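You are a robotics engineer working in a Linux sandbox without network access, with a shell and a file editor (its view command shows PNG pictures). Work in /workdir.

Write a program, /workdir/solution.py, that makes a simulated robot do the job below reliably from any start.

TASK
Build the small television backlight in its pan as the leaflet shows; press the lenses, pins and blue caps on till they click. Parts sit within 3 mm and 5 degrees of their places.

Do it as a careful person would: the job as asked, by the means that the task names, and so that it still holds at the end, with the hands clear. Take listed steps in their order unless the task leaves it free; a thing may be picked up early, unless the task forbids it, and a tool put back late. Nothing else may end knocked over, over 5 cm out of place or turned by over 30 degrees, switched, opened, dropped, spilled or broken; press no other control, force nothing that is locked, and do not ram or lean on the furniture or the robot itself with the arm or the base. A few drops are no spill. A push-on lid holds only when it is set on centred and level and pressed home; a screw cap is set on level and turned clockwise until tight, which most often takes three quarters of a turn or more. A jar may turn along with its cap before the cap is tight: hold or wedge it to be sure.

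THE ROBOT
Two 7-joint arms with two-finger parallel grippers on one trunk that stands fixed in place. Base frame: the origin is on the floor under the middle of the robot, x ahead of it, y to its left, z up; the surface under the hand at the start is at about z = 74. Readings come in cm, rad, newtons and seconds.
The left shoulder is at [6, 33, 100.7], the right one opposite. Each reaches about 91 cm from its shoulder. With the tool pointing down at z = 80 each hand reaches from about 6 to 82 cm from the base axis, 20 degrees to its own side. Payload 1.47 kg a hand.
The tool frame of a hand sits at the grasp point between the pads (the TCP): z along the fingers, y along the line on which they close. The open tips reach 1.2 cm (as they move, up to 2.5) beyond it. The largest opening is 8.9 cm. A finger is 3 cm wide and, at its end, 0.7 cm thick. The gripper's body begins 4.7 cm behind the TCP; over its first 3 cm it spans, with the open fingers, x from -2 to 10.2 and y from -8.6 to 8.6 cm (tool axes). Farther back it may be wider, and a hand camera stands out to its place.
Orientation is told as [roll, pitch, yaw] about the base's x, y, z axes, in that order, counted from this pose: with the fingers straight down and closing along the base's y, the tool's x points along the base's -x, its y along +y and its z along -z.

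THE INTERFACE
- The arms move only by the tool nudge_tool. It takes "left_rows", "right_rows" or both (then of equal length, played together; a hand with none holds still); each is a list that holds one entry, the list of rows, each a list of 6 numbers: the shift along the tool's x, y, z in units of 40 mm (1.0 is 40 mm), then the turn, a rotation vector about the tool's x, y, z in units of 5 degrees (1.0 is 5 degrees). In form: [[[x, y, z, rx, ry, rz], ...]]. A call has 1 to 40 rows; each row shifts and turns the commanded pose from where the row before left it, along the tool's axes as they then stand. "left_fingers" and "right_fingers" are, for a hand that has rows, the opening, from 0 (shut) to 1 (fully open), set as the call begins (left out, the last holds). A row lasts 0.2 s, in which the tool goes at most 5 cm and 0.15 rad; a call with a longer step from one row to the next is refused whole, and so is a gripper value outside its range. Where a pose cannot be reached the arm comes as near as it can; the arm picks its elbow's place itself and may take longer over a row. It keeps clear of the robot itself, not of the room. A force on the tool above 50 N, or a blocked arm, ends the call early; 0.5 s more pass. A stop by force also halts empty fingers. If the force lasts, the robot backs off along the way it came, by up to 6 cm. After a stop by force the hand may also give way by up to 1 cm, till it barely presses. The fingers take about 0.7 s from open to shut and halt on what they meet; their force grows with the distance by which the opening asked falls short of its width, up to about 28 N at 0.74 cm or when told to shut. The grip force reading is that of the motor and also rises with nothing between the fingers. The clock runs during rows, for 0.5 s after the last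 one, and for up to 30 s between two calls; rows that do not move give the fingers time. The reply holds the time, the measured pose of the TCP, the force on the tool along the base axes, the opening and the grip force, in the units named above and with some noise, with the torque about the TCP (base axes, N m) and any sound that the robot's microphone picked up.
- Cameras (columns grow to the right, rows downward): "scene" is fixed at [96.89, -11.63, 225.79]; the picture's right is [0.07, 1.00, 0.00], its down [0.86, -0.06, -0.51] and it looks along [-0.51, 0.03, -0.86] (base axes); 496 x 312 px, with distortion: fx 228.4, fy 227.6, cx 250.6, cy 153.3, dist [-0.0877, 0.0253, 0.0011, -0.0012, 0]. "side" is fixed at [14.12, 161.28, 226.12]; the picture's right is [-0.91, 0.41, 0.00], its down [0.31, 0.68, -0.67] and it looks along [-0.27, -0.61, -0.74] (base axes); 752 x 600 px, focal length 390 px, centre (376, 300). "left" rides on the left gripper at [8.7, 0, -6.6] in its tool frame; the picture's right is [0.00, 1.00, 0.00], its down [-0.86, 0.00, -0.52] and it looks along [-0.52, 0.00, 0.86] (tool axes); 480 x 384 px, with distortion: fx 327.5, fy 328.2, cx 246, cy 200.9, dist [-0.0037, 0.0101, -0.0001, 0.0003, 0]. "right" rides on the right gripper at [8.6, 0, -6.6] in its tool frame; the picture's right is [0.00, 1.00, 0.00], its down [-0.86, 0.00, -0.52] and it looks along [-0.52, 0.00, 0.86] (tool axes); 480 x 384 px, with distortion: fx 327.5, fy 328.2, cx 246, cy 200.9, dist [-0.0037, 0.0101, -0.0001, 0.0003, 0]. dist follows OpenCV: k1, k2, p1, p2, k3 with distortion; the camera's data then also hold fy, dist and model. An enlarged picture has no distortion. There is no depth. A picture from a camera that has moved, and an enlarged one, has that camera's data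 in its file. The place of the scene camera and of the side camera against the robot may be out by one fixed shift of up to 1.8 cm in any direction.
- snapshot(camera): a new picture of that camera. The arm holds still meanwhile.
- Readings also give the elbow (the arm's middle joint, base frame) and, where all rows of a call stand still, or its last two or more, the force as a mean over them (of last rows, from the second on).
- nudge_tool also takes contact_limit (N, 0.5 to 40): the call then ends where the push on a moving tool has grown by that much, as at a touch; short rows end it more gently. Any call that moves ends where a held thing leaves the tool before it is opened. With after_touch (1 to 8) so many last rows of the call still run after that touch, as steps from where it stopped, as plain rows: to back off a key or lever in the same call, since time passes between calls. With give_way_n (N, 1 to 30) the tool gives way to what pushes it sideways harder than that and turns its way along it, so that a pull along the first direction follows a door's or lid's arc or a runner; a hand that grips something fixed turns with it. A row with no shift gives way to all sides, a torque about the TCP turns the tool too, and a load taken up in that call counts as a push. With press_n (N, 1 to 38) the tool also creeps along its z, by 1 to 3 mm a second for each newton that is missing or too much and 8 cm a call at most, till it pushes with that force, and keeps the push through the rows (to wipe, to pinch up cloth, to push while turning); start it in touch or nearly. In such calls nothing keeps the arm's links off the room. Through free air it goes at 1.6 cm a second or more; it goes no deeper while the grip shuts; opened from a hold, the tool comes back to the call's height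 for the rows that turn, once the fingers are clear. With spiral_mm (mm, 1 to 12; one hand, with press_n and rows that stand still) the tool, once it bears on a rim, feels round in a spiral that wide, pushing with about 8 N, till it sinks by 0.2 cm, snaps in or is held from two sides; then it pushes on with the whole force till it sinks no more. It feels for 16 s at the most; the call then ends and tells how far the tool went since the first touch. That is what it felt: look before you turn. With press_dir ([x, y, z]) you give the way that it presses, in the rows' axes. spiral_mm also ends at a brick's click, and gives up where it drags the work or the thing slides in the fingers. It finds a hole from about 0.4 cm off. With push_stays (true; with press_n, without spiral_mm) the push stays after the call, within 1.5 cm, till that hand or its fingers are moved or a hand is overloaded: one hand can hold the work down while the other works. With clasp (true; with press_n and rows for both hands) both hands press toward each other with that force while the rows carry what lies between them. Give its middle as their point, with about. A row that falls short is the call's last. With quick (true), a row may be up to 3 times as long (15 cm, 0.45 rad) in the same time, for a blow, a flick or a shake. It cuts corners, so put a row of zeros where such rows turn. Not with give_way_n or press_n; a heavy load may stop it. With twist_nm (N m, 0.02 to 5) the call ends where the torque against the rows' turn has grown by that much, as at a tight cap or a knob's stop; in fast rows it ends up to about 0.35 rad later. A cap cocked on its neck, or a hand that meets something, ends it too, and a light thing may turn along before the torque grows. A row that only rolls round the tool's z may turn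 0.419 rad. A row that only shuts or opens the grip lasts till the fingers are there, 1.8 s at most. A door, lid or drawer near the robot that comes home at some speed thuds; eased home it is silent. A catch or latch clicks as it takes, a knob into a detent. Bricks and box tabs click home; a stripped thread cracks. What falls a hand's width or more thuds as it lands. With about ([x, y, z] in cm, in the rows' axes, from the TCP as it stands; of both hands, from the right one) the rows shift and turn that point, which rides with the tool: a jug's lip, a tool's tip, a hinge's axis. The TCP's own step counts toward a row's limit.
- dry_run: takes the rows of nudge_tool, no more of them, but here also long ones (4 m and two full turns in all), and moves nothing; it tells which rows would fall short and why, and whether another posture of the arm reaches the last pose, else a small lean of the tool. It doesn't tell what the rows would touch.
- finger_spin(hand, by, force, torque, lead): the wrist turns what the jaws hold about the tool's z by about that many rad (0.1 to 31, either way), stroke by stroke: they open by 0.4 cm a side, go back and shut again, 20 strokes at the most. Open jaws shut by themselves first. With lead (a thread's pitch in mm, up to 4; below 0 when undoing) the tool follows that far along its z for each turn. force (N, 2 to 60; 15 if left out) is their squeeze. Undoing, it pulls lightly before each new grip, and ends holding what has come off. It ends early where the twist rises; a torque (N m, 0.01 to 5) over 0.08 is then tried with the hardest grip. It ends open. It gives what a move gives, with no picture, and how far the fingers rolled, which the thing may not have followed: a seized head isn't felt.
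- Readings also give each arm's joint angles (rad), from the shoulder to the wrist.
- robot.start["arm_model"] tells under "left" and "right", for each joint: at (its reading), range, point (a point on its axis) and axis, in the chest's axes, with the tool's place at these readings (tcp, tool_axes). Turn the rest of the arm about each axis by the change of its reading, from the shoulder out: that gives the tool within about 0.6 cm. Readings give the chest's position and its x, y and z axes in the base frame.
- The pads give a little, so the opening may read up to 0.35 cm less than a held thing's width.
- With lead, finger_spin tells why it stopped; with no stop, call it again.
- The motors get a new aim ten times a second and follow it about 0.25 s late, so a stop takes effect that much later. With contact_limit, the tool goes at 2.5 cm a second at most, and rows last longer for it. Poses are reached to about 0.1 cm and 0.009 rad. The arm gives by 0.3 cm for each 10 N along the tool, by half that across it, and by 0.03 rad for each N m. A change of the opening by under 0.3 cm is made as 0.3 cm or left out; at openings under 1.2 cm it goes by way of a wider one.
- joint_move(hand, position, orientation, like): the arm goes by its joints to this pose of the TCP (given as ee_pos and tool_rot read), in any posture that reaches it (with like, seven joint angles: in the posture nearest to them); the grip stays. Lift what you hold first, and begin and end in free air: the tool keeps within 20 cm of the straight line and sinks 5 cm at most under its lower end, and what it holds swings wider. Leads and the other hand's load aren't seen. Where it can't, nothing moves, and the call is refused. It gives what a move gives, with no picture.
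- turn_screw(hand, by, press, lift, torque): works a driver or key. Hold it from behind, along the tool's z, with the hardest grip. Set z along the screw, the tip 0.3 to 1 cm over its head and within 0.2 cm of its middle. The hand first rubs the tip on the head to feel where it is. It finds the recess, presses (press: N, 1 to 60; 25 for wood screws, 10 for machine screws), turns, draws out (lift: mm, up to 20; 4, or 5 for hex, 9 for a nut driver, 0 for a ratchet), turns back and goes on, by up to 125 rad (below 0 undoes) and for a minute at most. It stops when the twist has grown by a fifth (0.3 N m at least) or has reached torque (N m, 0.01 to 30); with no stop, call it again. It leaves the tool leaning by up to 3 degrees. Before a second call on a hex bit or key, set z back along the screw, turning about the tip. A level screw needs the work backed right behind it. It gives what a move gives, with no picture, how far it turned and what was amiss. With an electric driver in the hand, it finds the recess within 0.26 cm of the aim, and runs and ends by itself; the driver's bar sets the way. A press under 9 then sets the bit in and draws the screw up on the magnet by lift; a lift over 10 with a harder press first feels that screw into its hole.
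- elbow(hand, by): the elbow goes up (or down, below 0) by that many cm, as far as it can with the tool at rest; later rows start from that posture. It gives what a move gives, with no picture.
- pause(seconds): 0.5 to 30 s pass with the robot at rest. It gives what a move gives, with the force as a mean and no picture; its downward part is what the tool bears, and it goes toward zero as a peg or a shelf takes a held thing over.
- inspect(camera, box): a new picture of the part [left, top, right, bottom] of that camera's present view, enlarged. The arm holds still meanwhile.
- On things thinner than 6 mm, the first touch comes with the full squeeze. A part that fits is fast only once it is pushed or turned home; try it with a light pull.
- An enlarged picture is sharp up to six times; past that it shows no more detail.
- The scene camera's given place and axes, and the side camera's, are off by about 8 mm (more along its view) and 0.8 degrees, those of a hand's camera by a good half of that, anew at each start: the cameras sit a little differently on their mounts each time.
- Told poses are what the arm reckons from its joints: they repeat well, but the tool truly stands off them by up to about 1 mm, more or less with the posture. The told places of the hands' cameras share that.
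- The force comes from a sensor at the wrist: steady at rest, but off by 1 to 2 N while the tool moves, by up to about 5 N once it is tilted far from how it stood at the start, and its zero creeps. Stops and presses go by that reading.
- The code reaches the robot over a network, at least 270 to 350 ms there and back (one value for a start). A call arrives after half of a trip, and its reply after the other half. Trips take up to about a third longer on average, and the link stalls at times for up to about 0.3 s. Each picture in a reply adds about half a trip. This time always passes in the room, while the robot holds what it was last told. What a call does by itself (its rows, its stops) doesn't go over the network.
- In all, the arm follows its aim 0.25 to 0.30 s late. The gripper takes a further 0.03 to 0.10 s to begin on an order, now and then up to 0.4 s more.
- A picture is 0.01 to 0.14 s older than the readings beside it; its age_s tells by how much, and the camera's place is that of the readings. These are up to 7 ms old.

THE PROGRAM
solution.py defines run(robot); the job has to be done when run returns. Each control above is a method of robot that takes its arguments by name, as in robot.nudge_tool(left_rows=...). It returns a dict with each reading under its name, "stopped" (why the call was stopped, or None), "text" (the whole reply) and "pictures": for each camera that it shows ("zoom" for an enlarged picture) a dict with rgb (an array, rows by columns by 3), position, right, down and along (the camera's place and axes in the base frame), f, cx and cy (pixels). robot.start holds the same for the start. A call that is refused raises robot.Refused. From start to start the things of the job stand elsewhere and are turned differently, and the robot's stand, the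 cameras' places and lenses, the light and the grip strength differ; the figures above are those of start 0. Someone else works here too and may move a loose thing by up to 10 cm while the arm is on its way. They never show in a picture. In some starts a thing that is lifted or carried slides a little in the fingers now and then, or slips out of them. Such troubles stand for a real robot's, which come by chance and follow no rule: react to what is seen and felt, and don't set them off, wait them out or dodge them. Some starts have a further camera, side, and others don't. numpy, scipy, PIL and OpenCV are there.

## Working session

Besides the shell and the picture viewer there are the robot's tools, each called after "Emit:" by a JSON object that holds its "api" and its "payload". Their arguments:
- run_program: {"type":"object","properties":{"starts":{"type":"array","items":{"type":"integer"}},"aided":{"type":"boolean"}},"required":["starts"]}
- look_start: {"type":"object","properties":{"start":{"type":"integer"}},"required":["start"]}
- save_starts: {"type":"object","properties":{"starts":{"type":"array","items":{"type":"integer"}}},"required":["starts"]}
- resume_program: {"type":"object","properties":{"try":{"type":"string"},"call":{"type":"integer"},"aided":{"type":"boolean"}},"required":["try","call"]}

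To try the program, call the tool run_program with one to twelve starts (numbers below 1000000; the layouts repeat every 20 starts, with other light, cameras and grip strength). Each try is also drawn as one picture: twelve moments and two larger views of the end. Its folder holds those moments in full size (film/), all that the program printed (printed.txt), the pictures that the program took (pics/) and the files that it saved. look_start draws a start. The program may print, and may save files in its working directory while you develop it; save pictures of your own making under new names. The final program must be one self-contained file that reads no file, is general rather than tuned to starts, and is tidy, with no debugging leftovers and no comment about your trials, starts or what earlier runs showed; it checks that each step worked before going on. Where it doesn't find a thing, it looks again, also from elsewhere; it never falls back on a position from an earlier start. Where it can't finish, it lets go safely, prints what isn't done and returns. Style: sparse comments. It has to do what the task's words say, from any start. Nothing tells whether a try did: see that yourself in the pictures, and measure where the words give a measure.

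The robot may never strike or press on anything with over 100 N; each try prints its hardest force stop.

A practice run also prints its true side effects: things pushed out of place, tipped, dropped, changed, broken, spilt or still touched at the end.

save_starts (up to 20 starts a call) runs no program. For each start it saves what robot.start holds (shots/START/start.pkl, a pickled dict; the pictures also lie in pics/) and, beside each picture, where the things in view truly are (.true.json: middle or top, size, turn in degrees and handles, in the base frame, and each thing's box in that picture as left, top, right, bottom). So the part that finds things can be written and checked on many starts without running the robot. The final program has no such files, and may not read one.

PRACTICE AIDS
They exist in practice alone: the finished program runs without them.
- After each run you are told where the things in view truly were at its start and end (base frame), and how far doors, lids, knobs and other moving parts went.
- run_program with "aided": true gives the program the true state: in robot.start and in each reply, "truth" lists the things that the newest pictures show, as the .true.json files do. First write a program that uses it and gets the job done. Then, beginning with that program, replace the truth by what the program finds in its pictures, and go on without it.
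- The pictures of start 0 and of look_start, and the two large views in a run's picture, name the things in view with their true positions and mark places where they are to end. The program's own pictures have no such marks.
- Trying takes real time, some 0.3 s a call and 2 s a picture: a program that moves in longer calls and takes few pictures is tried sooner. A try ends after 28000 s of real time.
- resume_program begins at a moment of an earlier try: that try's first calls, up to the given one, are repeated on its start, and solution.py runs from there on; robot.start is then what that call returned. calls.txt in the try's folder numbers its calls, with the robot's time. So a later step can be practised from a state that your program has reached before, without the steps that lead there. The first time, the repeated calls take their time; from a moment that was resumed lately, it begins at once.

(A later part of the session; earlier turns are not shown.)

Emit:
{"api": "run_program", "payload": {"starts": [222,224,226,229,230,231,233,235,238,239]}}

```text
start 222: the program ran to its end; ended at 1184 s after 573 calls; force stops 0; side effects: none; picture: runs/048_start222/film.png
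truly, at the start (base frame, cm): small backlight pan middle [70.1, -6.0, 76.3], turned -90.0 degrees; short light strip middle [54.2, -15.1, 75.0], turned 32.0 degrees; short light strip middle [80.0, -9.1, 74.2], turned -176.0 degrees; short light strip middle [53.3, -35.3, 74.8], turned 91.0 degrees; small white reflector middle [76.6, 32.4, 74.9], turned 87.0 degrees; small diffuser middle [77.9, -37.3, 76.1], turned -83.0 degrees; black panel frame middle [56.5, -36.4, 74.4], turned -93.0 degrees; round lens middle [53.6, 29.5, 75.8], turned -90.0 degrees; round lens middle [53.6, 25.5, 75.8], turned -90.0 degrees; round lens middle [53.6, 21.5, 75.8], turned -90.0 degrees; round lens middle [58.6, 29.5, 75.8], turned -90.0 degrees; round lens middle [58.6, 25.5, 75.8], turned -90.0 degrees; round lens middle [58.6, 21.5, 75.8], turned -90.0 degrees; support pin middle [47.0, 1.2, 74.5], turned 104.0 degrees; blue push cap middle [48.6, 18.2, 74.6], turned 135.0 degrees; blue push cap middle [71.8, 14.1, 74.6], turned -72.0 degrees
truly, at the end (base frame, cm): small backlight pan middle [67.8, -5.7, 76.3], turned -92.0 degrees; short light strip middle [68.0, 0.7, 74.9], turned 88.0 degrees; short light strip middle [67.9, -5.7, 74.9], turned 88.0 degrees; short light strip middle [67.6, -12.1, 74.9], turned 89.0 degrees; small white reflector middle [67.9, -5.8, 75.7], turned 89.0 degrees; small diffuser middle [67.9, -5.7, 76.9], turned 88.0 degrees; black panel frame middle [67.8, -5.7, 77.4], turned 88.0 degrees; blue push cap middle [61.6, 5.1, 78.5], turned -129.0 degrees; blue push cap middle [74.1, -16.5, 78.5], turned 85.0 degrees; silver tuner middle [56.6, -58.1, 74.8], turned -90.0 degrees; black loudspeaker middle [65.6, -57.5, 74.9], turned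 -92.0 degrees; white tray middle [64.6, 62.5, 75.2], turned -90.0 degrees; white spares box right front ear middle [56.0, -74.1, 74.1], turned to -0.0 degrees (shut 90.0, open 0.0); white spares box inner wall middle [67.1, -68.7, 74.1], turned to 0.0 degrees (shut 90.0, open 0.0); white spares box wall top middle [67.1, -71.4, 74.1], turned to -0.0 degrees (shut 90.0, open 0.0); orange lens pack middle [74.6, -57.5, 75.0], turned -95.0 degrees
truly, parts that move: white spares box inner wall turns from 90 (shut) to 0 (open) degrees: 0 at the start, 0 to 0 on the way, 0 at the end; white spares box right front ear turns from 90 (shut) to 0 (open) degrees: -0 at the start, -0 to -0 on the way, -0 at the end; white spares box wall top turns from 90 (shut) to 0 (open) degrees: -0 at the start, -0 to -0 on the way, -0 at the end
strip: there is no room for the fingers
strip: there is no room for the fingers
strip: it slipped out of the fingers
cap: it isn't where it was seen
The backlight is built.

start 224: the program ran to its end; ended at 1207 s after 614 calls; force stops 0; side effects: none; picture: runs/048_start224/film.png
truly, at the start (base frame, cm): small backlight pan middle [71.3, -10.1, 76.3], turned -85.0 degrees; short light strip middle [66.7, 21.6, 75.6], turned 145.0 degrees; short light strip middle [59.9, -37.2, 74.7], turned 133.0 degrees; short light strip middle [52.7, -24.2, 74.6], turned 96.0 degrees; small white reflector middle [71.8, 17.5, 74.9], turned -87.0 degrees; small diffuser middle [81.3, -36.9, 76.1], turned -89.0 degrees; black panel frame middle [57.9, -42.4, 74.4], turned -78.0 degrees; round lens middle [53.6, 24.5, 75.8], turned -90.0 degrees; round lens middle [53.6, 20.5, 75.8], turned -90.0 degrees; round lens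 middle [53.6, 16.5, 75.8], turned -90.0 degrees; round lens middle [58.6, 24.5, 75.8], turned -90.0 degrees; round lens middle [58.6, 20.5, 75.8], turned -90.0 degrees; round lens middle [58.6, 16.5, 75.8], turned -90.0 degrees; support pin middle [84.6, -1.6, 74.5], turned -90.0 degrees; support pin middle [48.8, 6.7, 74.5], turned 113.0 degrees; blue push cap middle [84.0, 13.6, 74.6], turned 170.0 degrees
truly, at the end (base frame, cm): small backlight pan middle [71.1, -10.2, 76.3], turned -85.0 degrees; short light strip middle [71.1, -10.2, 74.9], turned 95.0 degrees; short light strip middle [70.6, -3.9, 74.9], turned 95.0 degrees; short light strip middle [71.7, -16.6, 74.9], turned 95.0 degrees; small white reflector middle [71.0, -10.1, 75.7], turned -85.0 degrees; small diffuser middle [71.2, -10.2, 76.9], turned -85.0 degrees; black panel frame middle [71.2, -10.2, 77.4], turned 95.0 degrees; blue push cap middle [65.5, -21.3, 78.5], turned 174.0 degrees; blue push cap middle [78.6, -20.2, 78.5], turned -129.0 degrees; silver tuner middle [56.6, -63.1, 74.8], turned -90.0 degrees; white tray middle [64.6, 57.5, 75.2], turned -90.0 degrees; black loudspeaker middle [65.6, -62.5, 74.9], turned -92.0 degrees; orange lens pack middle [74.6, -62.5, 75.0], turned -95.0 degrees; white spares box inner wall middle [67.1, -73.7, 74.1], turned to 0.0 degrees (shut 90.0, open 0.0); white spares box right front ear middle [56.0, -79.1, 74.1], turned to -0.0 degrees (shut 90.0, open 0.0); white spares box wall top middle [67.1, -76.4, 74.1], turned to -0.0 degrees (shut 90.0, open 0.0)
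truly, parts that move: white spares box right front ear turns from 90 (shut) to 0 (open) degrees: -0 at the start, -0 to -0 on the way, -0 at the end; white spares box inner wall turns from 90 (shut) to 0 (open) degrees: 0 at the start, 0 to 0 on the way, 0 at the end; white spares box wall top turns from 90 (shut) to 0 (open) degrees: -0 at the start, -0 to -0 on the way, -0 at the end; white spares box front wall turns from 90 (shut) to 0 (open) degrees: -0 at the start, -0 to -0 on the way, -0 at the end; white spares box left front ear turns from 90 (shut) to 0 (open) degrees: -0 at the start, -0 to -0 on the way, -0 at the end
strip: the fingers didn't close on it
strip: it isn't where it was seen
lens: it slipped out of the fingers
The backlight is built.

start 226: the program ran to its end; ended at 1060 s after 550 calls; force stops 0; side effects: none; picture: runs/048_start226/film.png
truly, at the start (base frame, cm): small backlight pan middle [69.5, -27.1, 76.3], turned 92.0 degrees; short light strip middle [50.6, -16.8, 74.6], turned -107.0 degrees; short light strip middle [76.4, -5.6, 75.9], turned -45.0 degrees; short light strip middle [47.5, -37.9, 74.2], turned -171.0 degrees; small white reflector middle [73.2, 3.2, 74.9], turned -95.0 degrees; small diffuser middle [74.6, -54.5, 76.1], turned -90.0 degrees; black panel frame middle [57.0, -59.2, 74.4], turned -75.0 degrees; round lens middle [53.6, 9.5, 75.8], turned -90.0 degrees; round lens middle [53.6, 5.5, 75.8], turned -90.0 degrees; round lens middle [53.6, 1.5, 75.8], turned -90.0 degrees; round lens middle [58.6, 9.5, 75.8], turned -90.0 degrees; round lens middle [58.6, 5.5, 75.8], turned -90.0 degrees; round lens middle [58.6, 1.5, 75.8], turned -90.0 degrees; support pin middle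 [67.1, -13.0, 74.5], turned -114.0 degrees; support pin middle [64.7, -12.0, 74.5], turned 168.0 degrees; blue push cap middle [47.8, -7.8, 74.6], turned -58.0 degrees
truly, at the end (base frame, cm): small backlight pan middle [69.5, -27.1, 76.3], turned 92.0 degrees; short light strip middle [69.6, -27.1, 74.9], turned -88.0 degrees; short light strip middle [69.3, -20.7, 74.9], turned -88.0 degrees; short light strip middle [69.8, -33.5, 74.9], turned -88.0 degrees; small white reflector middle [69.5, -27.2, 75.7], turned -88.0 degrees; small diffuser middle [69.6, -27.1, 76.9], turned -88.0 degrees; black panel frame middle [69.6, -27.1, 77.4], turned 92.0 degrees; blue push cap middle [62.6, -16.7, 78.5], turned -28.0 degrees; blue push cap middle [75.8, -16.3, 78.5], turned 98.0 degrees; blue push cap middle [63.3, -37.9, 78.5], turned -97.0 degrees; white tray middle [64.6, 42.5, 75.2], turned -90.0 degrees; silver tuner middle [56.6, -78.1, 74.8], turned -90.0 degrees; plate rest middle [74.6, -54.5, 75.0], turned -90.0 degrees; black loudspeaker middle [65.6, -77.5, 74.9], turned -92.0 degrees; orange lens pack middle [74.6, -77.5, 75.0], turned -95.0 degrees; strip rest middle [53.6, -26.5, 74.8], turned -92.0 degrees
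truly, parts that move: white spares box inner wall turns from 90 (shut) to 0 (open) degrees: 0 at the start, 0 to 0 on the way, 0 at the end; white spares box right front ear turns from 90 (shut) to 0 (open) degrees: -0 at the start, -0 to -0 on the way, -0 at the end
pin: the fingers didn't close on it
pin: the fingers didn't close on it
frame: it isn't in its place
The backlight is built.

start 229: the program ran to its end; ended at 1145 s after 580 calls; force stops 0; side effects: none; picture: runs/048_start229/film.png
truly, at the start (base frame, cm): small backlight pan middle [69.6, -13.2, 76.3], turned -92.0 degrees; short light strip middle [50.0, 2.5, 74.8], turned -108.0 degrees; short light strip middle [56.7, -40.8, 74.2], turned 111.0 degrees; short light strip middle [55.6, -37.2, 74.2], turned 136.0 degrees; small white reflector middle [75.8, 13.8, 74.9], turned -101.0 degrees; small diffuser middle [74.7, -40.1, 76.1], turned -95.0 degrees; black panel frame middle [56.4, -43.2, 74.5], turned -95.0 degrees; round lens middle [53.6, 24.5, 75.8], turned -90.0 degrees; round lens middle [53.6, 20.5, 75.8], turned -90.0 degrees; round lens middle [53.6, 16.5, 75.8], turned -90.0 degrees; round lens middle [58.6, 24.5, 75.8], turned -90.0 degrees; round lens middle [58.6, 20.5, 75.8], turned -90.0 degrees; round lens middle [58.6, 16.5, 75.8], turned -90.0 degrees; support pin middle [66.7, -0.2, 74.5], turned -88.0 degrees; support pin middle [56.4, 10.4, 75.3], turned -88.0 degrees; blue push cap middle [81.2, -3.8, 74.6], turned 101.0 degrees
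truly, at the end (base frame, cm): small backlight pan middle [69.6, -13.2, 76.3], turned -91.0 degrees; short light strip middle [69.8, -6.8, 74.9], turned -91.0 degrees; short light strip middle [69.6, -13.2, 74.9], turned 89.0 degrees; short light strip middle [69.4, -19.6, 74.9], turned 89.0 degrees; small white reflector middle [69.7, -13.1, 75.7], turned -91.0 degrees; small diffuser middle [69.6, -13.2, 76.9], turned 89.0 degrees; black panel frame middle [69.5, -13.2, 77.4], turned -91.0 degrees; blue push cap middle [76.5, -2.8, 78.5], turned 114.0 degrees; blue push cap middle [75.9, -24.0, 78.5], turned 179.0 degrees; blue push cap middle [62.7, -23.6, 78.5], turned -150.0 degrees; silver tuner middle [56.6, -63.1, 74.8], turned -90.0 degrees; white tray middle [64.6, 57.5, 75.2], turned -90.0 degrees; black loudspeaker middle [65.6, -62.5, 74.9], turned -92.0 degrees; orange lens pack middle [74.6, -62.5, 75.0], turned -95.0 degrees; white spares box inner wall middle [67.1, -73.7, 74.1], turned to 0.0 degrees (shut 90.0, open 0.0); white spares box right front ear middle [56.0, -79.1, 74.1], turned to -0.0 degrees (shut 90.0, open 0.0)
truly, parts that move: white spares box inner wall turns from 90 (shut) to 0 (open) degrees: 0 at the start, 0 to 0 on the way, 0 at the end; white spares box right front ear turns from 90 (shut) to 0 (open) degrees: -0 at the start, -0 to -0 on the way, -0 at the end; white spares box wall top turns from 90 (shut) to 0 (open) degrees: -0 at the start, -0 to -0 on the way, -0 at the end; white spares box front wall turns from 90 (shut) to 0 (open) degrees: -0 at the start, -0 to -0 on the way, -0 at the end
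strip: the fingers didn't close on it
strip: there is no room for the fingers
The backlight is built.

start 230: the program did not end by itself; ended at 937 s after 401 calls; force stops 0; side effects: none; picture: runs/048_start230/film.png
truly, at the start (base frame, cm): small backlight pan middle [73.0, -12.3, 76.3], turned -86.0 degrees; short light strip middle [51.9, -33.3, 74.7], turned 122.0 degrees; short light strip middle [49.6, -24.9, 74.8], turned -109.0 degrees; short light strip middle [59.5, -44.0, 75.1], turned 171.0 degrees; small white reflector middle [77.9, 24.5, 74.9], turned -130.0 degrees; small diffuser middle [77.5, -40.9, 76.1], turned -89.0 degrees; black panel frame middle [54.2, -37.2, 74.4], turned -92.0 degrees; round lens middle [54.6, 25.4, 75.8], turned -84.0 degrees; round lens middle [55.0, 21.5, 75.8], turned -84.0 degrees; round lens middle [55.4, 17.5, 75.8], turned -84.0 degrees; round lens middle [59.6, 25.9, 75.8], turned -84.0 degrees; round lens middle [60.0, 22.0, 75.8], turned -84.0 degrees; round lens middle [60.4, 18.0, 75.8], turned -84.0 degrees; support pin middle [76.7, 5.0, 74.5], turned 87.0 degrees; support pin middle [50.6, 13.3, 74.5], turned -52.0 degrees; blue push cap middle [67.3, 6.4, 74.6], turned -123.0 degrees
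truly, at the end (base frame, cm): small backlight pan middle [73.0, -12.8, 76.3], turned -87.0 degrees; short light strip middle [73.0, -12.8, 74.9], turned 93.0 degrees; short light strip middle [73.4, -19.2, 74.9], turned 93.0 degrees; short light strip middle [72.7, -6.4, 74.9], turned -87.0 degrees; small white reflector middle [77.9, 24.5, 74.9], turned -130.0 degrees; small diffuser middle [77.5, -40.9, 76.1], turned -89.0 degrees; black panel frame middle [53.9, -36.9, 74.4], turned -93.0 degrees; round lens middle [75.7, -12.6, 75.3], turned -74.0 degrees; round lens middle [70.7, -19.3, 75.3], turned -89.0 degrees; round lens middle [70.4, -16.5, 75.3], turned -162.0 degrees; round lens middle [75.4, -6.2, 75.3], turned -69.0 degrees; round lens middle [70.3, -12.9, 75.3], turned -95.0 degrees; round lens middle [70.0, -6.5, 75.3], turned -93.0 degrees; support pin middle [76.7, 5.0, 74.5], turned 87.0 degrees; blue push cap middle [67.3, 6.4, 74.6], turned -123.0 degrees; blue push cap middle [70.6, 4.4, 74.6], turned -106.0 degrees
truly, parts that move: white spares box inner wall turns from 90 (shut) to 0 (open) degrees: 0 at the start, 0 to 0 on the way, 0 at the end; white spares box right front ear turns from 90 (shut) to 0 (open) degrees: -0 at the start, -0 to -0 on the way, -0 at the end; white spares box wall top turns from 90 (shut) to 0 (open) degrees: -0 at the start, -0 to -0 on the way, -0 at the end; white spares box right side turns from 90 (shut) to 0 (open) degrees: 0 at the start, 0 to 0 on the way, 0 at the end
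strip: it slipped out of the fingers
lens: it slipped out of the fingers
lens: it slipped out of the fingers
lens: it isn't where it was seen
lens: it isn't where it was seen

start 231: the program ran to its end; ended at 1415 s after 691 calls; force stops 0; side effects: none; picture: runs/048_start231/film.png
truly, at the start (base frame, cm): small backlight pan middle [66.1, -11.5, 76.3], turned -91.0 degrees; short light strip middle [58.6, 4.1, 74.8], turned -75.0 degrees; short light strip middle [73.7, 8.4, 75.2], turned 48.0 degrees; short light strip middle [58.6, 5.5, 74.8], turned -77.0 degrees; small white reflector middle [71.2, 17.0, 74.9], turned -2.0 degrees; small diffuser middle [70.2, -40.1, 76.1], turned -96.0 degrees; black panel frame middle [50.0, -41.7, 74.4], turned -96.0 degrees; round lens middle [48.6, 24.5, 75.8], turned -90.0 degrees; round lens middle [48.6, 20.5, 75.8], turned -90.0 degrees; round lens middle [48.6, 16.5, 75.8], turned -90.0 degrees; round lens middle [53.6, 24.5, 75.8], turned -90.0 degrees; round lens middle [53.6, 20.5, 75.8], turned -90.0 degrees; round lens middle [53.6, 16.5, 75.8], turned -90.0 degrees; support pin middle [41.2, 5.1, 74.5], turned 134.0 degrees; support pin middle [81.3, -4.3, 74.5], turned -63.0 degrees; blue push cap middle [42.8, 10.6, 74.6], turned 11.0 degrees
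truly, at the end (base frame, cm): small backlight pan middle [65.7, -11.5, 76.3], turned -90.0 degrees; small white reflector middle [65.7, -11.7, 75.7], turned -90.0 degrees; small diffuser middle [65.7, -11.5, 76.9], turned 90.0 degrees; black panel frame middle [65.6, -11.5, 77.4], turned 90.0 degrees; blue push cap middle [59.0, -22.1, 78.5], turned 49.0 degrees; blue push cap middle [72.3, -1.0, 78.5], turned -98.0 degrees; white tray middle [59.6, 57.5, 75.2], turned -90.0 degrees; silver tuner middle [51.6, -63.1, 74.8], turned -90.0 degrees; black loudspeaker middle [60.5, -62.8, 74.9], turned -92.0 degrees; orange lens pack middle [69.6, -62.5, 75.0], turned -95.0 degrees; white spares box inner wall middle [62.1, -73.7, 74.1], turned to 0.0 degrees (shut 90.0, open 0.0); white spares box wall top middle [62.1, -76.4, 74.1], turned to -0.0 degrees (shut 90.0, open 0.0); white spares box right front ear middle [51.0, -79.1, 74.1], turned to -0.0 degrees (shut 90.0, open 0.0); white spares box front wall middle [62.1, -79.2, 74.1], turned to -0.0 degrees (shut 90.0, open 0.0); plate rest middle [70.2, -40.1, 75.0], turned -96.0 degrees; white spares box left front ear middle [73.2, -79.1, 74.1], turned to -0.0 degrees (shut 90.0, open 0.0)
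truly, parts that move: white spares box inner wall turns from 90 (shut) to 0 (open) degrees: 0 at the start, 0 to 0 on the way, 0 at the end; white spares box wall top turns from 90 (shut) to 0 (open) degrees: -0 at the start, -0 to -0 on the way, -0 at the end; white spares box left front ear turns from 90 (shut) to 0 (open) degrees: -0 at the start, -0 to -0 on the way, -0 at the end; white spares box front wall turns from 90 (shut) to 0 (open) degrees: -0 at the start, -0 to -0 on the way, -0 at the end; white spares box right front ear turns from 90 (shut) to 0 (open) degrees: -0 at the start, -0 to -0 on the way, -0 at the end
pin: the fingers didn't close on it
The backlight is built.

start 233: the program ran to its end; ended at 1026 s after 534 calls; force stops 0; side effects: none; picture: runs/048_start233/film.png
truly, at the start (base frame, cm): small backlight pan middle [74.8, -17.7, 76.3], turned -93.0 degrees; short light strip middle [52.2, 12.9, 74.2], turned -179.0 degrees; short light strip middle [59.8, -19.1, 75.0], turned 176.0 degrees; short light strip middle [63.9, -40.0, 75.1], turned -132.0 degrees; small white reflector middle [78.8, 17.4, 74.9], turned -91.0 degrees; small diffuser middle [80.2, -45.4, 76.1], turned -94.0 degrees; black panel frame middle [61.9, -50.5, 74.4], turned 90.0 degrees; round lens middle [58.6, 19.5, 75.8], turned -90.0 degrees; round lens middle [58.6, 15.5, 75.8], turned -90.0 degrees; round lens middle [58.6, 11.5, 75.8], turned -90.0 degrees; round lens middle [63.6, 19.5, 75.8], turned -90.0 degrees; round lens middle [63.6, 15.5, 75.8], turned -90.0 degrees; round lens middle [63.6, 11.5, 75.8], turned -90.0 degrees; support pin middle [72.3, 22.2, 74.5], turned 33.0 degrees; support pin middle [69.3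, 15.4, 74.5], turned 110.0 degrees; blue push cap middle [63.4, -27.3, 74.6], turned -155.0 degrees
truly, at the end (base frame, cm): small backlight pan middle [75.0, -17.3, 76.3], turned -93.0 degrees; short light strip middle [75.3, -10.9, 74.9], turned 87.0 degrees; short light strip middle [74.7, -23.6, 74.9], turned 87.0 degrees; short light strip middle [75.0, -17.2, 74.9], turned -93.0 degrees; small white reflector middle [75.0, -17.2, 75.7], turned -93.0 degrees; small diffuser middle [75.0, -17.2, 76.9], turned -93.0 degrees; black panel frame middle [75.0, -17.2, 77.4], turned -93.0 degrees; round lens middle [72.3, -17.1, 75.3], turned -101.0 degrees; round lens middle [77.7, -17.4, 75.3], turned -69.0 degrees; round lens middle [78.0, -11.0, 75.3], turned -70.0 degrees; round lens middle [72.6, -10.7, 75.3], turned -96.0 degrees; support pin middle [75.1, -14.1, 75.6], turned 170.0 degrees; blue push cap middle [67.9, -27.5, 78.5], turned 150.0 degrees; blue push cap middle [81.0, -28.2, 78.5], turned -152.0 degrees; blue push cap middle [82.1, -7.0, 78.5], turned -89.0 degrees; silver tuner middle [61.6, -68.1, 74.8], turned -90.0 degrees
The backlight is built.

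start 235: the program ran to its end; ended at 1285 s after 677 calls; force stops 0; side effects: none; picture: runs/048_start235/film.png
truly, at the start (base frame, cm): small backlight pan middle [65.1, -6.0, 76.3], turned -90.0 degrees; short light strip middle [57.7, 27.1, 74.6], turned -174.0 degrees; short light strip middle [45.1, -11.5, 75.4], turned -164.0 degrees; short light strip middle [55.6, -27.5, 74.2], turned -76.0 degrees; small white reflector middle [75.1, 23.5, 74.9], turned -92.0 degrees; small diffuser middle [75.7, -35.5, 76.1], turned -80.0 degrees; black panel frame middle [55.1, -32.1, 74.4], turned 90.0 degrees; round lens middle [49.2, 30.9, 75.8], turned -89.0 degrees; round lens middle [49.2, 26.9, 75.8], turned -89.0 degrees; round lens middle [49.3, 22.9, 75.8], turned -89.0 degrees; round lens middle [54.2, 31.0, 75.8], turned -89.0 degrees; round lens middle [54.2, 27.0, 75.8], turned -89.0 degrees; round lens middle [54.3, 23.0, 75.8], turned -89.0 degrees; support pin middle [69.4, 10.3, 74.5], turned 72.0 degrees; support pin middle [45.9, 6.4, 74.5], turned 10.0 degrees; blue push cap middle [73.2, 11.0, 74.6], turned 165.0 degrees
truly, at the end (base frame, cm): small backlight pan middle [65.0, -5.7, 76.3], turned -90.0 degrees; short light strip middle [65.0, 0.8, 74.9], turned -90.0 degrees; short light strip middle [65.0, -5.7, 74.9], turned 90.0 degrees; short light strip middle [65.0, -12.1, 74.9], turned -89.0 degrees; small white reflector middle [65.1, -5.6, 75.7], turned -90.0 degrees; small diffuser middle [65.1, -5.7, 76.9], turned 90.0 degrees; black panel frame middle [65.1, -5.7, 77.4], turned 90.0 degrees; blue push cap middle [71.7, -16.2, 78.5], turned 159.0 degrees; blue push cap middle [58.5, -16.3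, 78.5], turned -7.0 degrees; silver tuner middle [51.6, -58.1, 74.8], turned -90.0 degrees; black loudspeaker middle [60.6, -57.5, 74.9], turned -92.0 degrees; white tray middle [59.6, 62.5, 75.2], turned -90.0 degrees; white spares box inner wall middle [62.1, -68.7, 74.1], turned to 0.0 degrees (shut 90.0, open 0.0); orange lens pack middle [69.6, -57.5, 75.0], turned -95.0 degrees; white spares box wall top middle [62.1, -71.4, 74.1], turned to -0.0 degrees (shut 90.0, open 0.0); white spares box right front ear middle [51.0, -74.1, 74.1], turned to -0.0 degrees (shut 90.0, open 0.0)
truly, parts that move: white spares box inner wall turns from 90 (shut) to 0 (open) degrees: 0 at the start, 0 to 0 on the way, 0 at the end; white spares box left front ear turns from 90 (shut) to 0 (open) degrees: -0 at the start, -0 to -0 on the way, -0 at the end; white spares box wall top turns from 90 (shut) to 0 (open) degrees: -0 at the start, -0 to -0 on the way, -0 at the end; white spares box right front ear turns from 90 (shut) to 0 (open) degrees: -0 at the start, -0 to -0 on the way, -0 at the end
strip: there is no room for the fingers
frame: it doesn't sit right
The backlight is built.

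start 238: the program ran to its end; ended at 1281 s after 603 calls; force stops 0; side effects: none; picture: runs/048_start238/film.png
truly, at the start (base frame, cm): small backlight pan middle [69.7, -11.9, 76.3], turned -91.0 degrees; short light strip middle [47.9, -21.8, 74.2], turned 79.0 degrees; short light strip middle [54.9, -20.0, 75.5], turned -172.0 degrees; short light strip middle [46.4, -1.7, 74.2], turned 170.0 degrees; small white reflector middle [75.0, 9.1, 74.9], turned -2.0 degrees; small diffuser middle [75.1, -42.5, 76.1], turned -96.0 degrees; black panel frame middle [57.1, -43.3, 74.4], turned 108.0 degrees; round lens middle [53.6, 24.5, 75.8], turned -90.0 degrees; round lens middle [53.6, 20.5, 75.8], turned -90.0 degrees; round lens middle [53.6, 16.5, 75.8], turned -90.0 degrees; round lens middle [58.6, 24.5, 75.8], turned -90.0 degrees; round lens middle [58.6, 20.5, 75.8], turned -90.0 degrees; round lens middle [58.6, 16.5, 75.8], turned -90.0 degrees; support pin middle [54.2, 4.2, 75.3], turned 24.0 degrees; support pin middle [47.7, 30.7, 74.5], turned 113.0 degrees; blue push cap middle [47.8, 7.6, 74.6], turned -28.0 degrees
truly, at the end (base frame, cm): small backlight pan middle [69.0, -12.6, 76.3], turned -91.0 degrees; short light strip middle [68.9, -19.0, 74.9], turned 89.0 degrees; short light strip middle [69.0, -12.6, 74.9], turned 89.0 degrees; short light strip middle [69.0, -6.2, 74.9], turned 89.0 degrees; small white reflector middle [69.0, -12.6, 75.7], turned -91.0 degrees; small diffuser middle [69.0, -12.6, 76.9], turned 89.0 degrees; black panel frame middle [69.0, -12.6, 77.4], turned -91.0 degrees; blue push cap middle [75.5, -23.2, 78.5], turned -86.0 degrees; blue push cap middle [62.3, -23.1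, 78.5], turned 143.0 degrees; silver tuner middle [56.6, -63.1, 74.8], turned -90.0 degrees; white tray middle [64.6, 57.5, 75.2], turned -90.0 degrees; black loudspeaker middle [65.6, -62.5, 74.9], turned -92.0 degrees; orange lens pack middle [74.6, -62.5, 75.0], turned -95.0 degrees; white spares box inner wall middle [67.1, -73.7, 74.1], turned to 0.0 degrees (shut 90.0, open 0.0); white spares box right front ear middle [56.0, -79.1, 74.1], turned to -0.0 degrees (shut 90.0, open 0.0); white spares box wall top middle [67.1, -76.4, 74.1], turned to -0.0 degrees (shut 90.0, open 0.0)
truly, parts that move: white spares box inner wall turns from 90 (shut) to 0 (open) degrees: 0 at the start, 0 to 0 on the way, 0 at the end; white spares box right front ear turns from 90 (shut) to 0 (open) degrees: -0 at the start, -0 to -0 on the way, -0 at the end; white spares box wall top turns from 90 (shut) to 0 (open) degrees: -0 at the start, -0 to -0 on the way, -0 at the end
lens: the fingers didn't close on it
lens: the fingers didn't close on it
lens: it isn't where it was seen
The backlight is built.

start 239: the program ran to its end; ended at 1014 s after 527 calls; force stops 0; side effects: none; picture: runs/048_start239/film.png
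truly, at the start (base frame, cm): small backlight pan middle [68.3, -26.9, 76.3], turned 86.0 degrees; short light strip middle [45.3, -56.5, 75.1], turned -173.0 degrees; short light strip middle [68.5, -10.2, 75.3], turned 63.0 degrees; short light strip middle [50.5, -53.1, 74.7], turned -80.0 degrees; small white reflector middle [65.7, -2.5, 74.9], turned -88.0 degrees; small diffuser middle [75.4, -57.3, 76.1], turned -108.0 degrees; black panel frame middle [53.1, -57.4, 74.4], turned -81.0 degrees; round lens middle [48.6, 9.5, 75.8], turned -90.0 degrees; round lens middle [48.6, 5.5, 75.8], turned -90.0 degrees; round lens middle [48.6, 1.5, 75.8], turned -90.0 degrees; round lens middle [53.6, 9.5, 75.8], turned -90.0 degrees; round lens middle [53.6, 5.5, 75.8], turned -90.0 degrees; round lens middle [53.6, 1.5, 75.8], turned -90.0 degrees; support pin middle [52.0, -15.1, 74.5], turned 166.0 degrees; support pin middle [40.8, -11.8, 74.5], turned -166.0 degrees; blue push cap middle [48.6, -10.5, 75.4], turned -44.0 degrees
truly, at the end (base frame, cm): small backlight pan middle [68.4, -27.1, 76.3], turned 85.0 degrees; short light strip middle [68.4, -27.1, 74.9], turned 85.0 degrees; small white reflector middle [68.4, -27.1, 75.7], turned -95.0 degrees; small diffuser middle [68.4, -27.0, 76.9], turned -95.0 degrees; black panel frame middle [68.4, -27.0, 77.4], turned 85.0 degrees; blue push cap middle [60.9, -37.0, 78.5], turned 10.0 degrees; white tray middle [59.6, 42.5, 75.2], turned -90.0 degrees; silver tuner middle [51.6, -78.1, 74.8], turned -90.0 degrees; black loudspeaker middle [60.6, -77.5, 74.9], turned -92.0 degrees; plate rest middle [75.4, -57.3, 75.0], turned -108.0 degrees; orange lens pack middle [69.6, -77.5, 75.0], turned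 -95.0 degrees; white spares box inner wall middle [62.1, -88.7, 74.1], turned to 0.0 degrees (shut 90.0, open 0.0); strip rest middle [49.3, -26.0, 74.8], turned -90.0 degrees; white spares box wall top middle [62.1, -91.4, 74.1], turned to -0.0 degrees (shut 90.0, open 0.0); white spares box right front ear middle [51.0, -94.1, 74.1], turned to -0.0 degrees (shut 90.0, open 0.0); white spares box front wall middle [62.1, -94.2, 74.1], turned to -0.0 degrees (shut 90.0, open 0.0)
truly, parts that move: white spares box inner wall turns from 90 (shut) to 0 (open) degrees: 0 at the start, 0 to 0 on the way, 0 at the end; white spares box wall top turns from 90 (shut) to 0 (open) degrees: -0 at the start, -0 to -0 on the way, -0 at the end; white spares box left front ear turns from 90 (shut) to 0 (open) degrees: -0 at the start, -0 to -0 on the way, -0 at the end; white spares box right front ear turns from 90 (shut) to 0 (open) degrees: -0 at the start, -0 to -0 on the way, -0 at the end; white spares box front wall turns from 90 (shut) to 0 (open) degrees: -0 at the start, -0 to -0 on the way, -0 at the end
cap: the fingers didn't close on it
cap: it isn't where it was seen
The backlight is built.
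```

```bash
cd /workdir; ls runs/048_start230; cat runs/048_start230/printed.txt | tail -40; tail -30 runs/048_start230/calls.txt; ls -la --time-style=full-iso runs/048_start230/pics | tail -12; for s in 222 224 226 229 230 231 233 235 238 239; do stat -c '%y %n' runs/048_start$s/calls.txt; done
```

```text
calls.txt
film
film.png
pics
printed.txt
solution.py
strip: it slipped out of the fingers
lens: it slipped out of the fingers
lens: it slipped out of the fingers
lens: it isn't where it was seen
lens: it isn't where it was seen
372 848.9 s inspect
373 866.6 s nudge_tool
374 871.0 s nudge_tool
375 871.3 s snapshot
376 873.8 s nudge_tool
377 874.2 s snapshot
378 875.8 s nudge_tool
379 876.2 s snapshot
380 903.3 s nudge_tool
381 905.8 s nudge_tool
382 906.1 s snapshot
383 909.3 s nudge_tool
384 909.6 s snapshot
385 911.9 s nudge_tool
386 912.3 s snapshot
387 914.5 s nudge_tool
388 914.9 s snapshot
389 918.6 s nudge_tool
390 921.7 s nudge_tool
391 922.1 s snapshot
392 924.4 s nudge_tool
393 924.7 s snapshot
394 926.8 s nudge_tool
395 927.2 s snapshot
396 929.8 s nudge_tool
397 930.2 s snapshot
398 933.1 s nudge_tool
399 933.4 s snapshot
400 936.5 s nudge_tool
401 936.8 s snapshot
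-rw-r--r-- 1 agent agent    271 1970-01-01 00:00:00.000000000 +0000 439_right.json
-rw-r--r-- 1 agent agent 207702 1970-01-01 00:00:00.000000000 +0000 439_right.png
-rw-r--r-- 1 agent agent    269 1970-01-01 00:00:00.000000000 +0000 441_right.json
-rw-r--r-- 1 agent agent 199115 1970-01-01 00:00:00.000000000 +0000 441_right.png
-rw-r--r-- 1 agent agent    270 1970-01-01 00:00:00.000000000 +0000 443_right.json
-rw-r--r-- 1 agent agent 195644 1970-01-01 00:00:00.000000000 +0000 443_right.png
-rw-r--r-- 1 agent agent    271 1970-01-01 00:00:00.000000000 +0000 445_right.json
-rw-r--r-- 1 agent agent 194604 1970-01-01 00:00:00.000000000 +0000 445_right.png
-rw-r--r-- 1 agent agent    271 1970-01-01 00:00:00.000000000 +0000 447_right.json
-rw-r--r-- 1 agent agent 192210 1970-01-01 00:00:00.000000000 +0000 447_right.png
-rw-r--r-- 1 agent agent    271 1970-01-01 00:00:00.000000000 +0000 449_right.json
-rw-r--r-- 1 agent agent 193478 1970-01-01 00:00:00.000000000 +0000 449_right.png
1970-01-01 00:00:00.000000000 +0000 runs/048_start222/calls.txt
1970-01-01 00:00:00.000000000 +0000 runs/048_start224/calls.txt
1970-01-01 00:00:00.000000000 +0000 runs/048_start226/calls.txt
1970-01-01 00:00:00.000000000 +0000 runs/048_start229/calls.txt
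1970-01-01 00:00:00.000000000 +0000 runs/048_start230/calls.txt
1970-01-01 00:00:00.000000000 +0000 runs/048_start231/calls.txt
1970-01-01 00:00:00.000000000 +0000 runs/048_start233/calls.txt
1970-01-01 00:00:00.000000000 +0000 runs/048_start235/calls.txt
1970-01-01 00:00:00.000000000 +0000 runs/048_start238/calls.txt
1970-01-01 00:00:00.000000000 +0000 runs/048_start239/calls.txt
```

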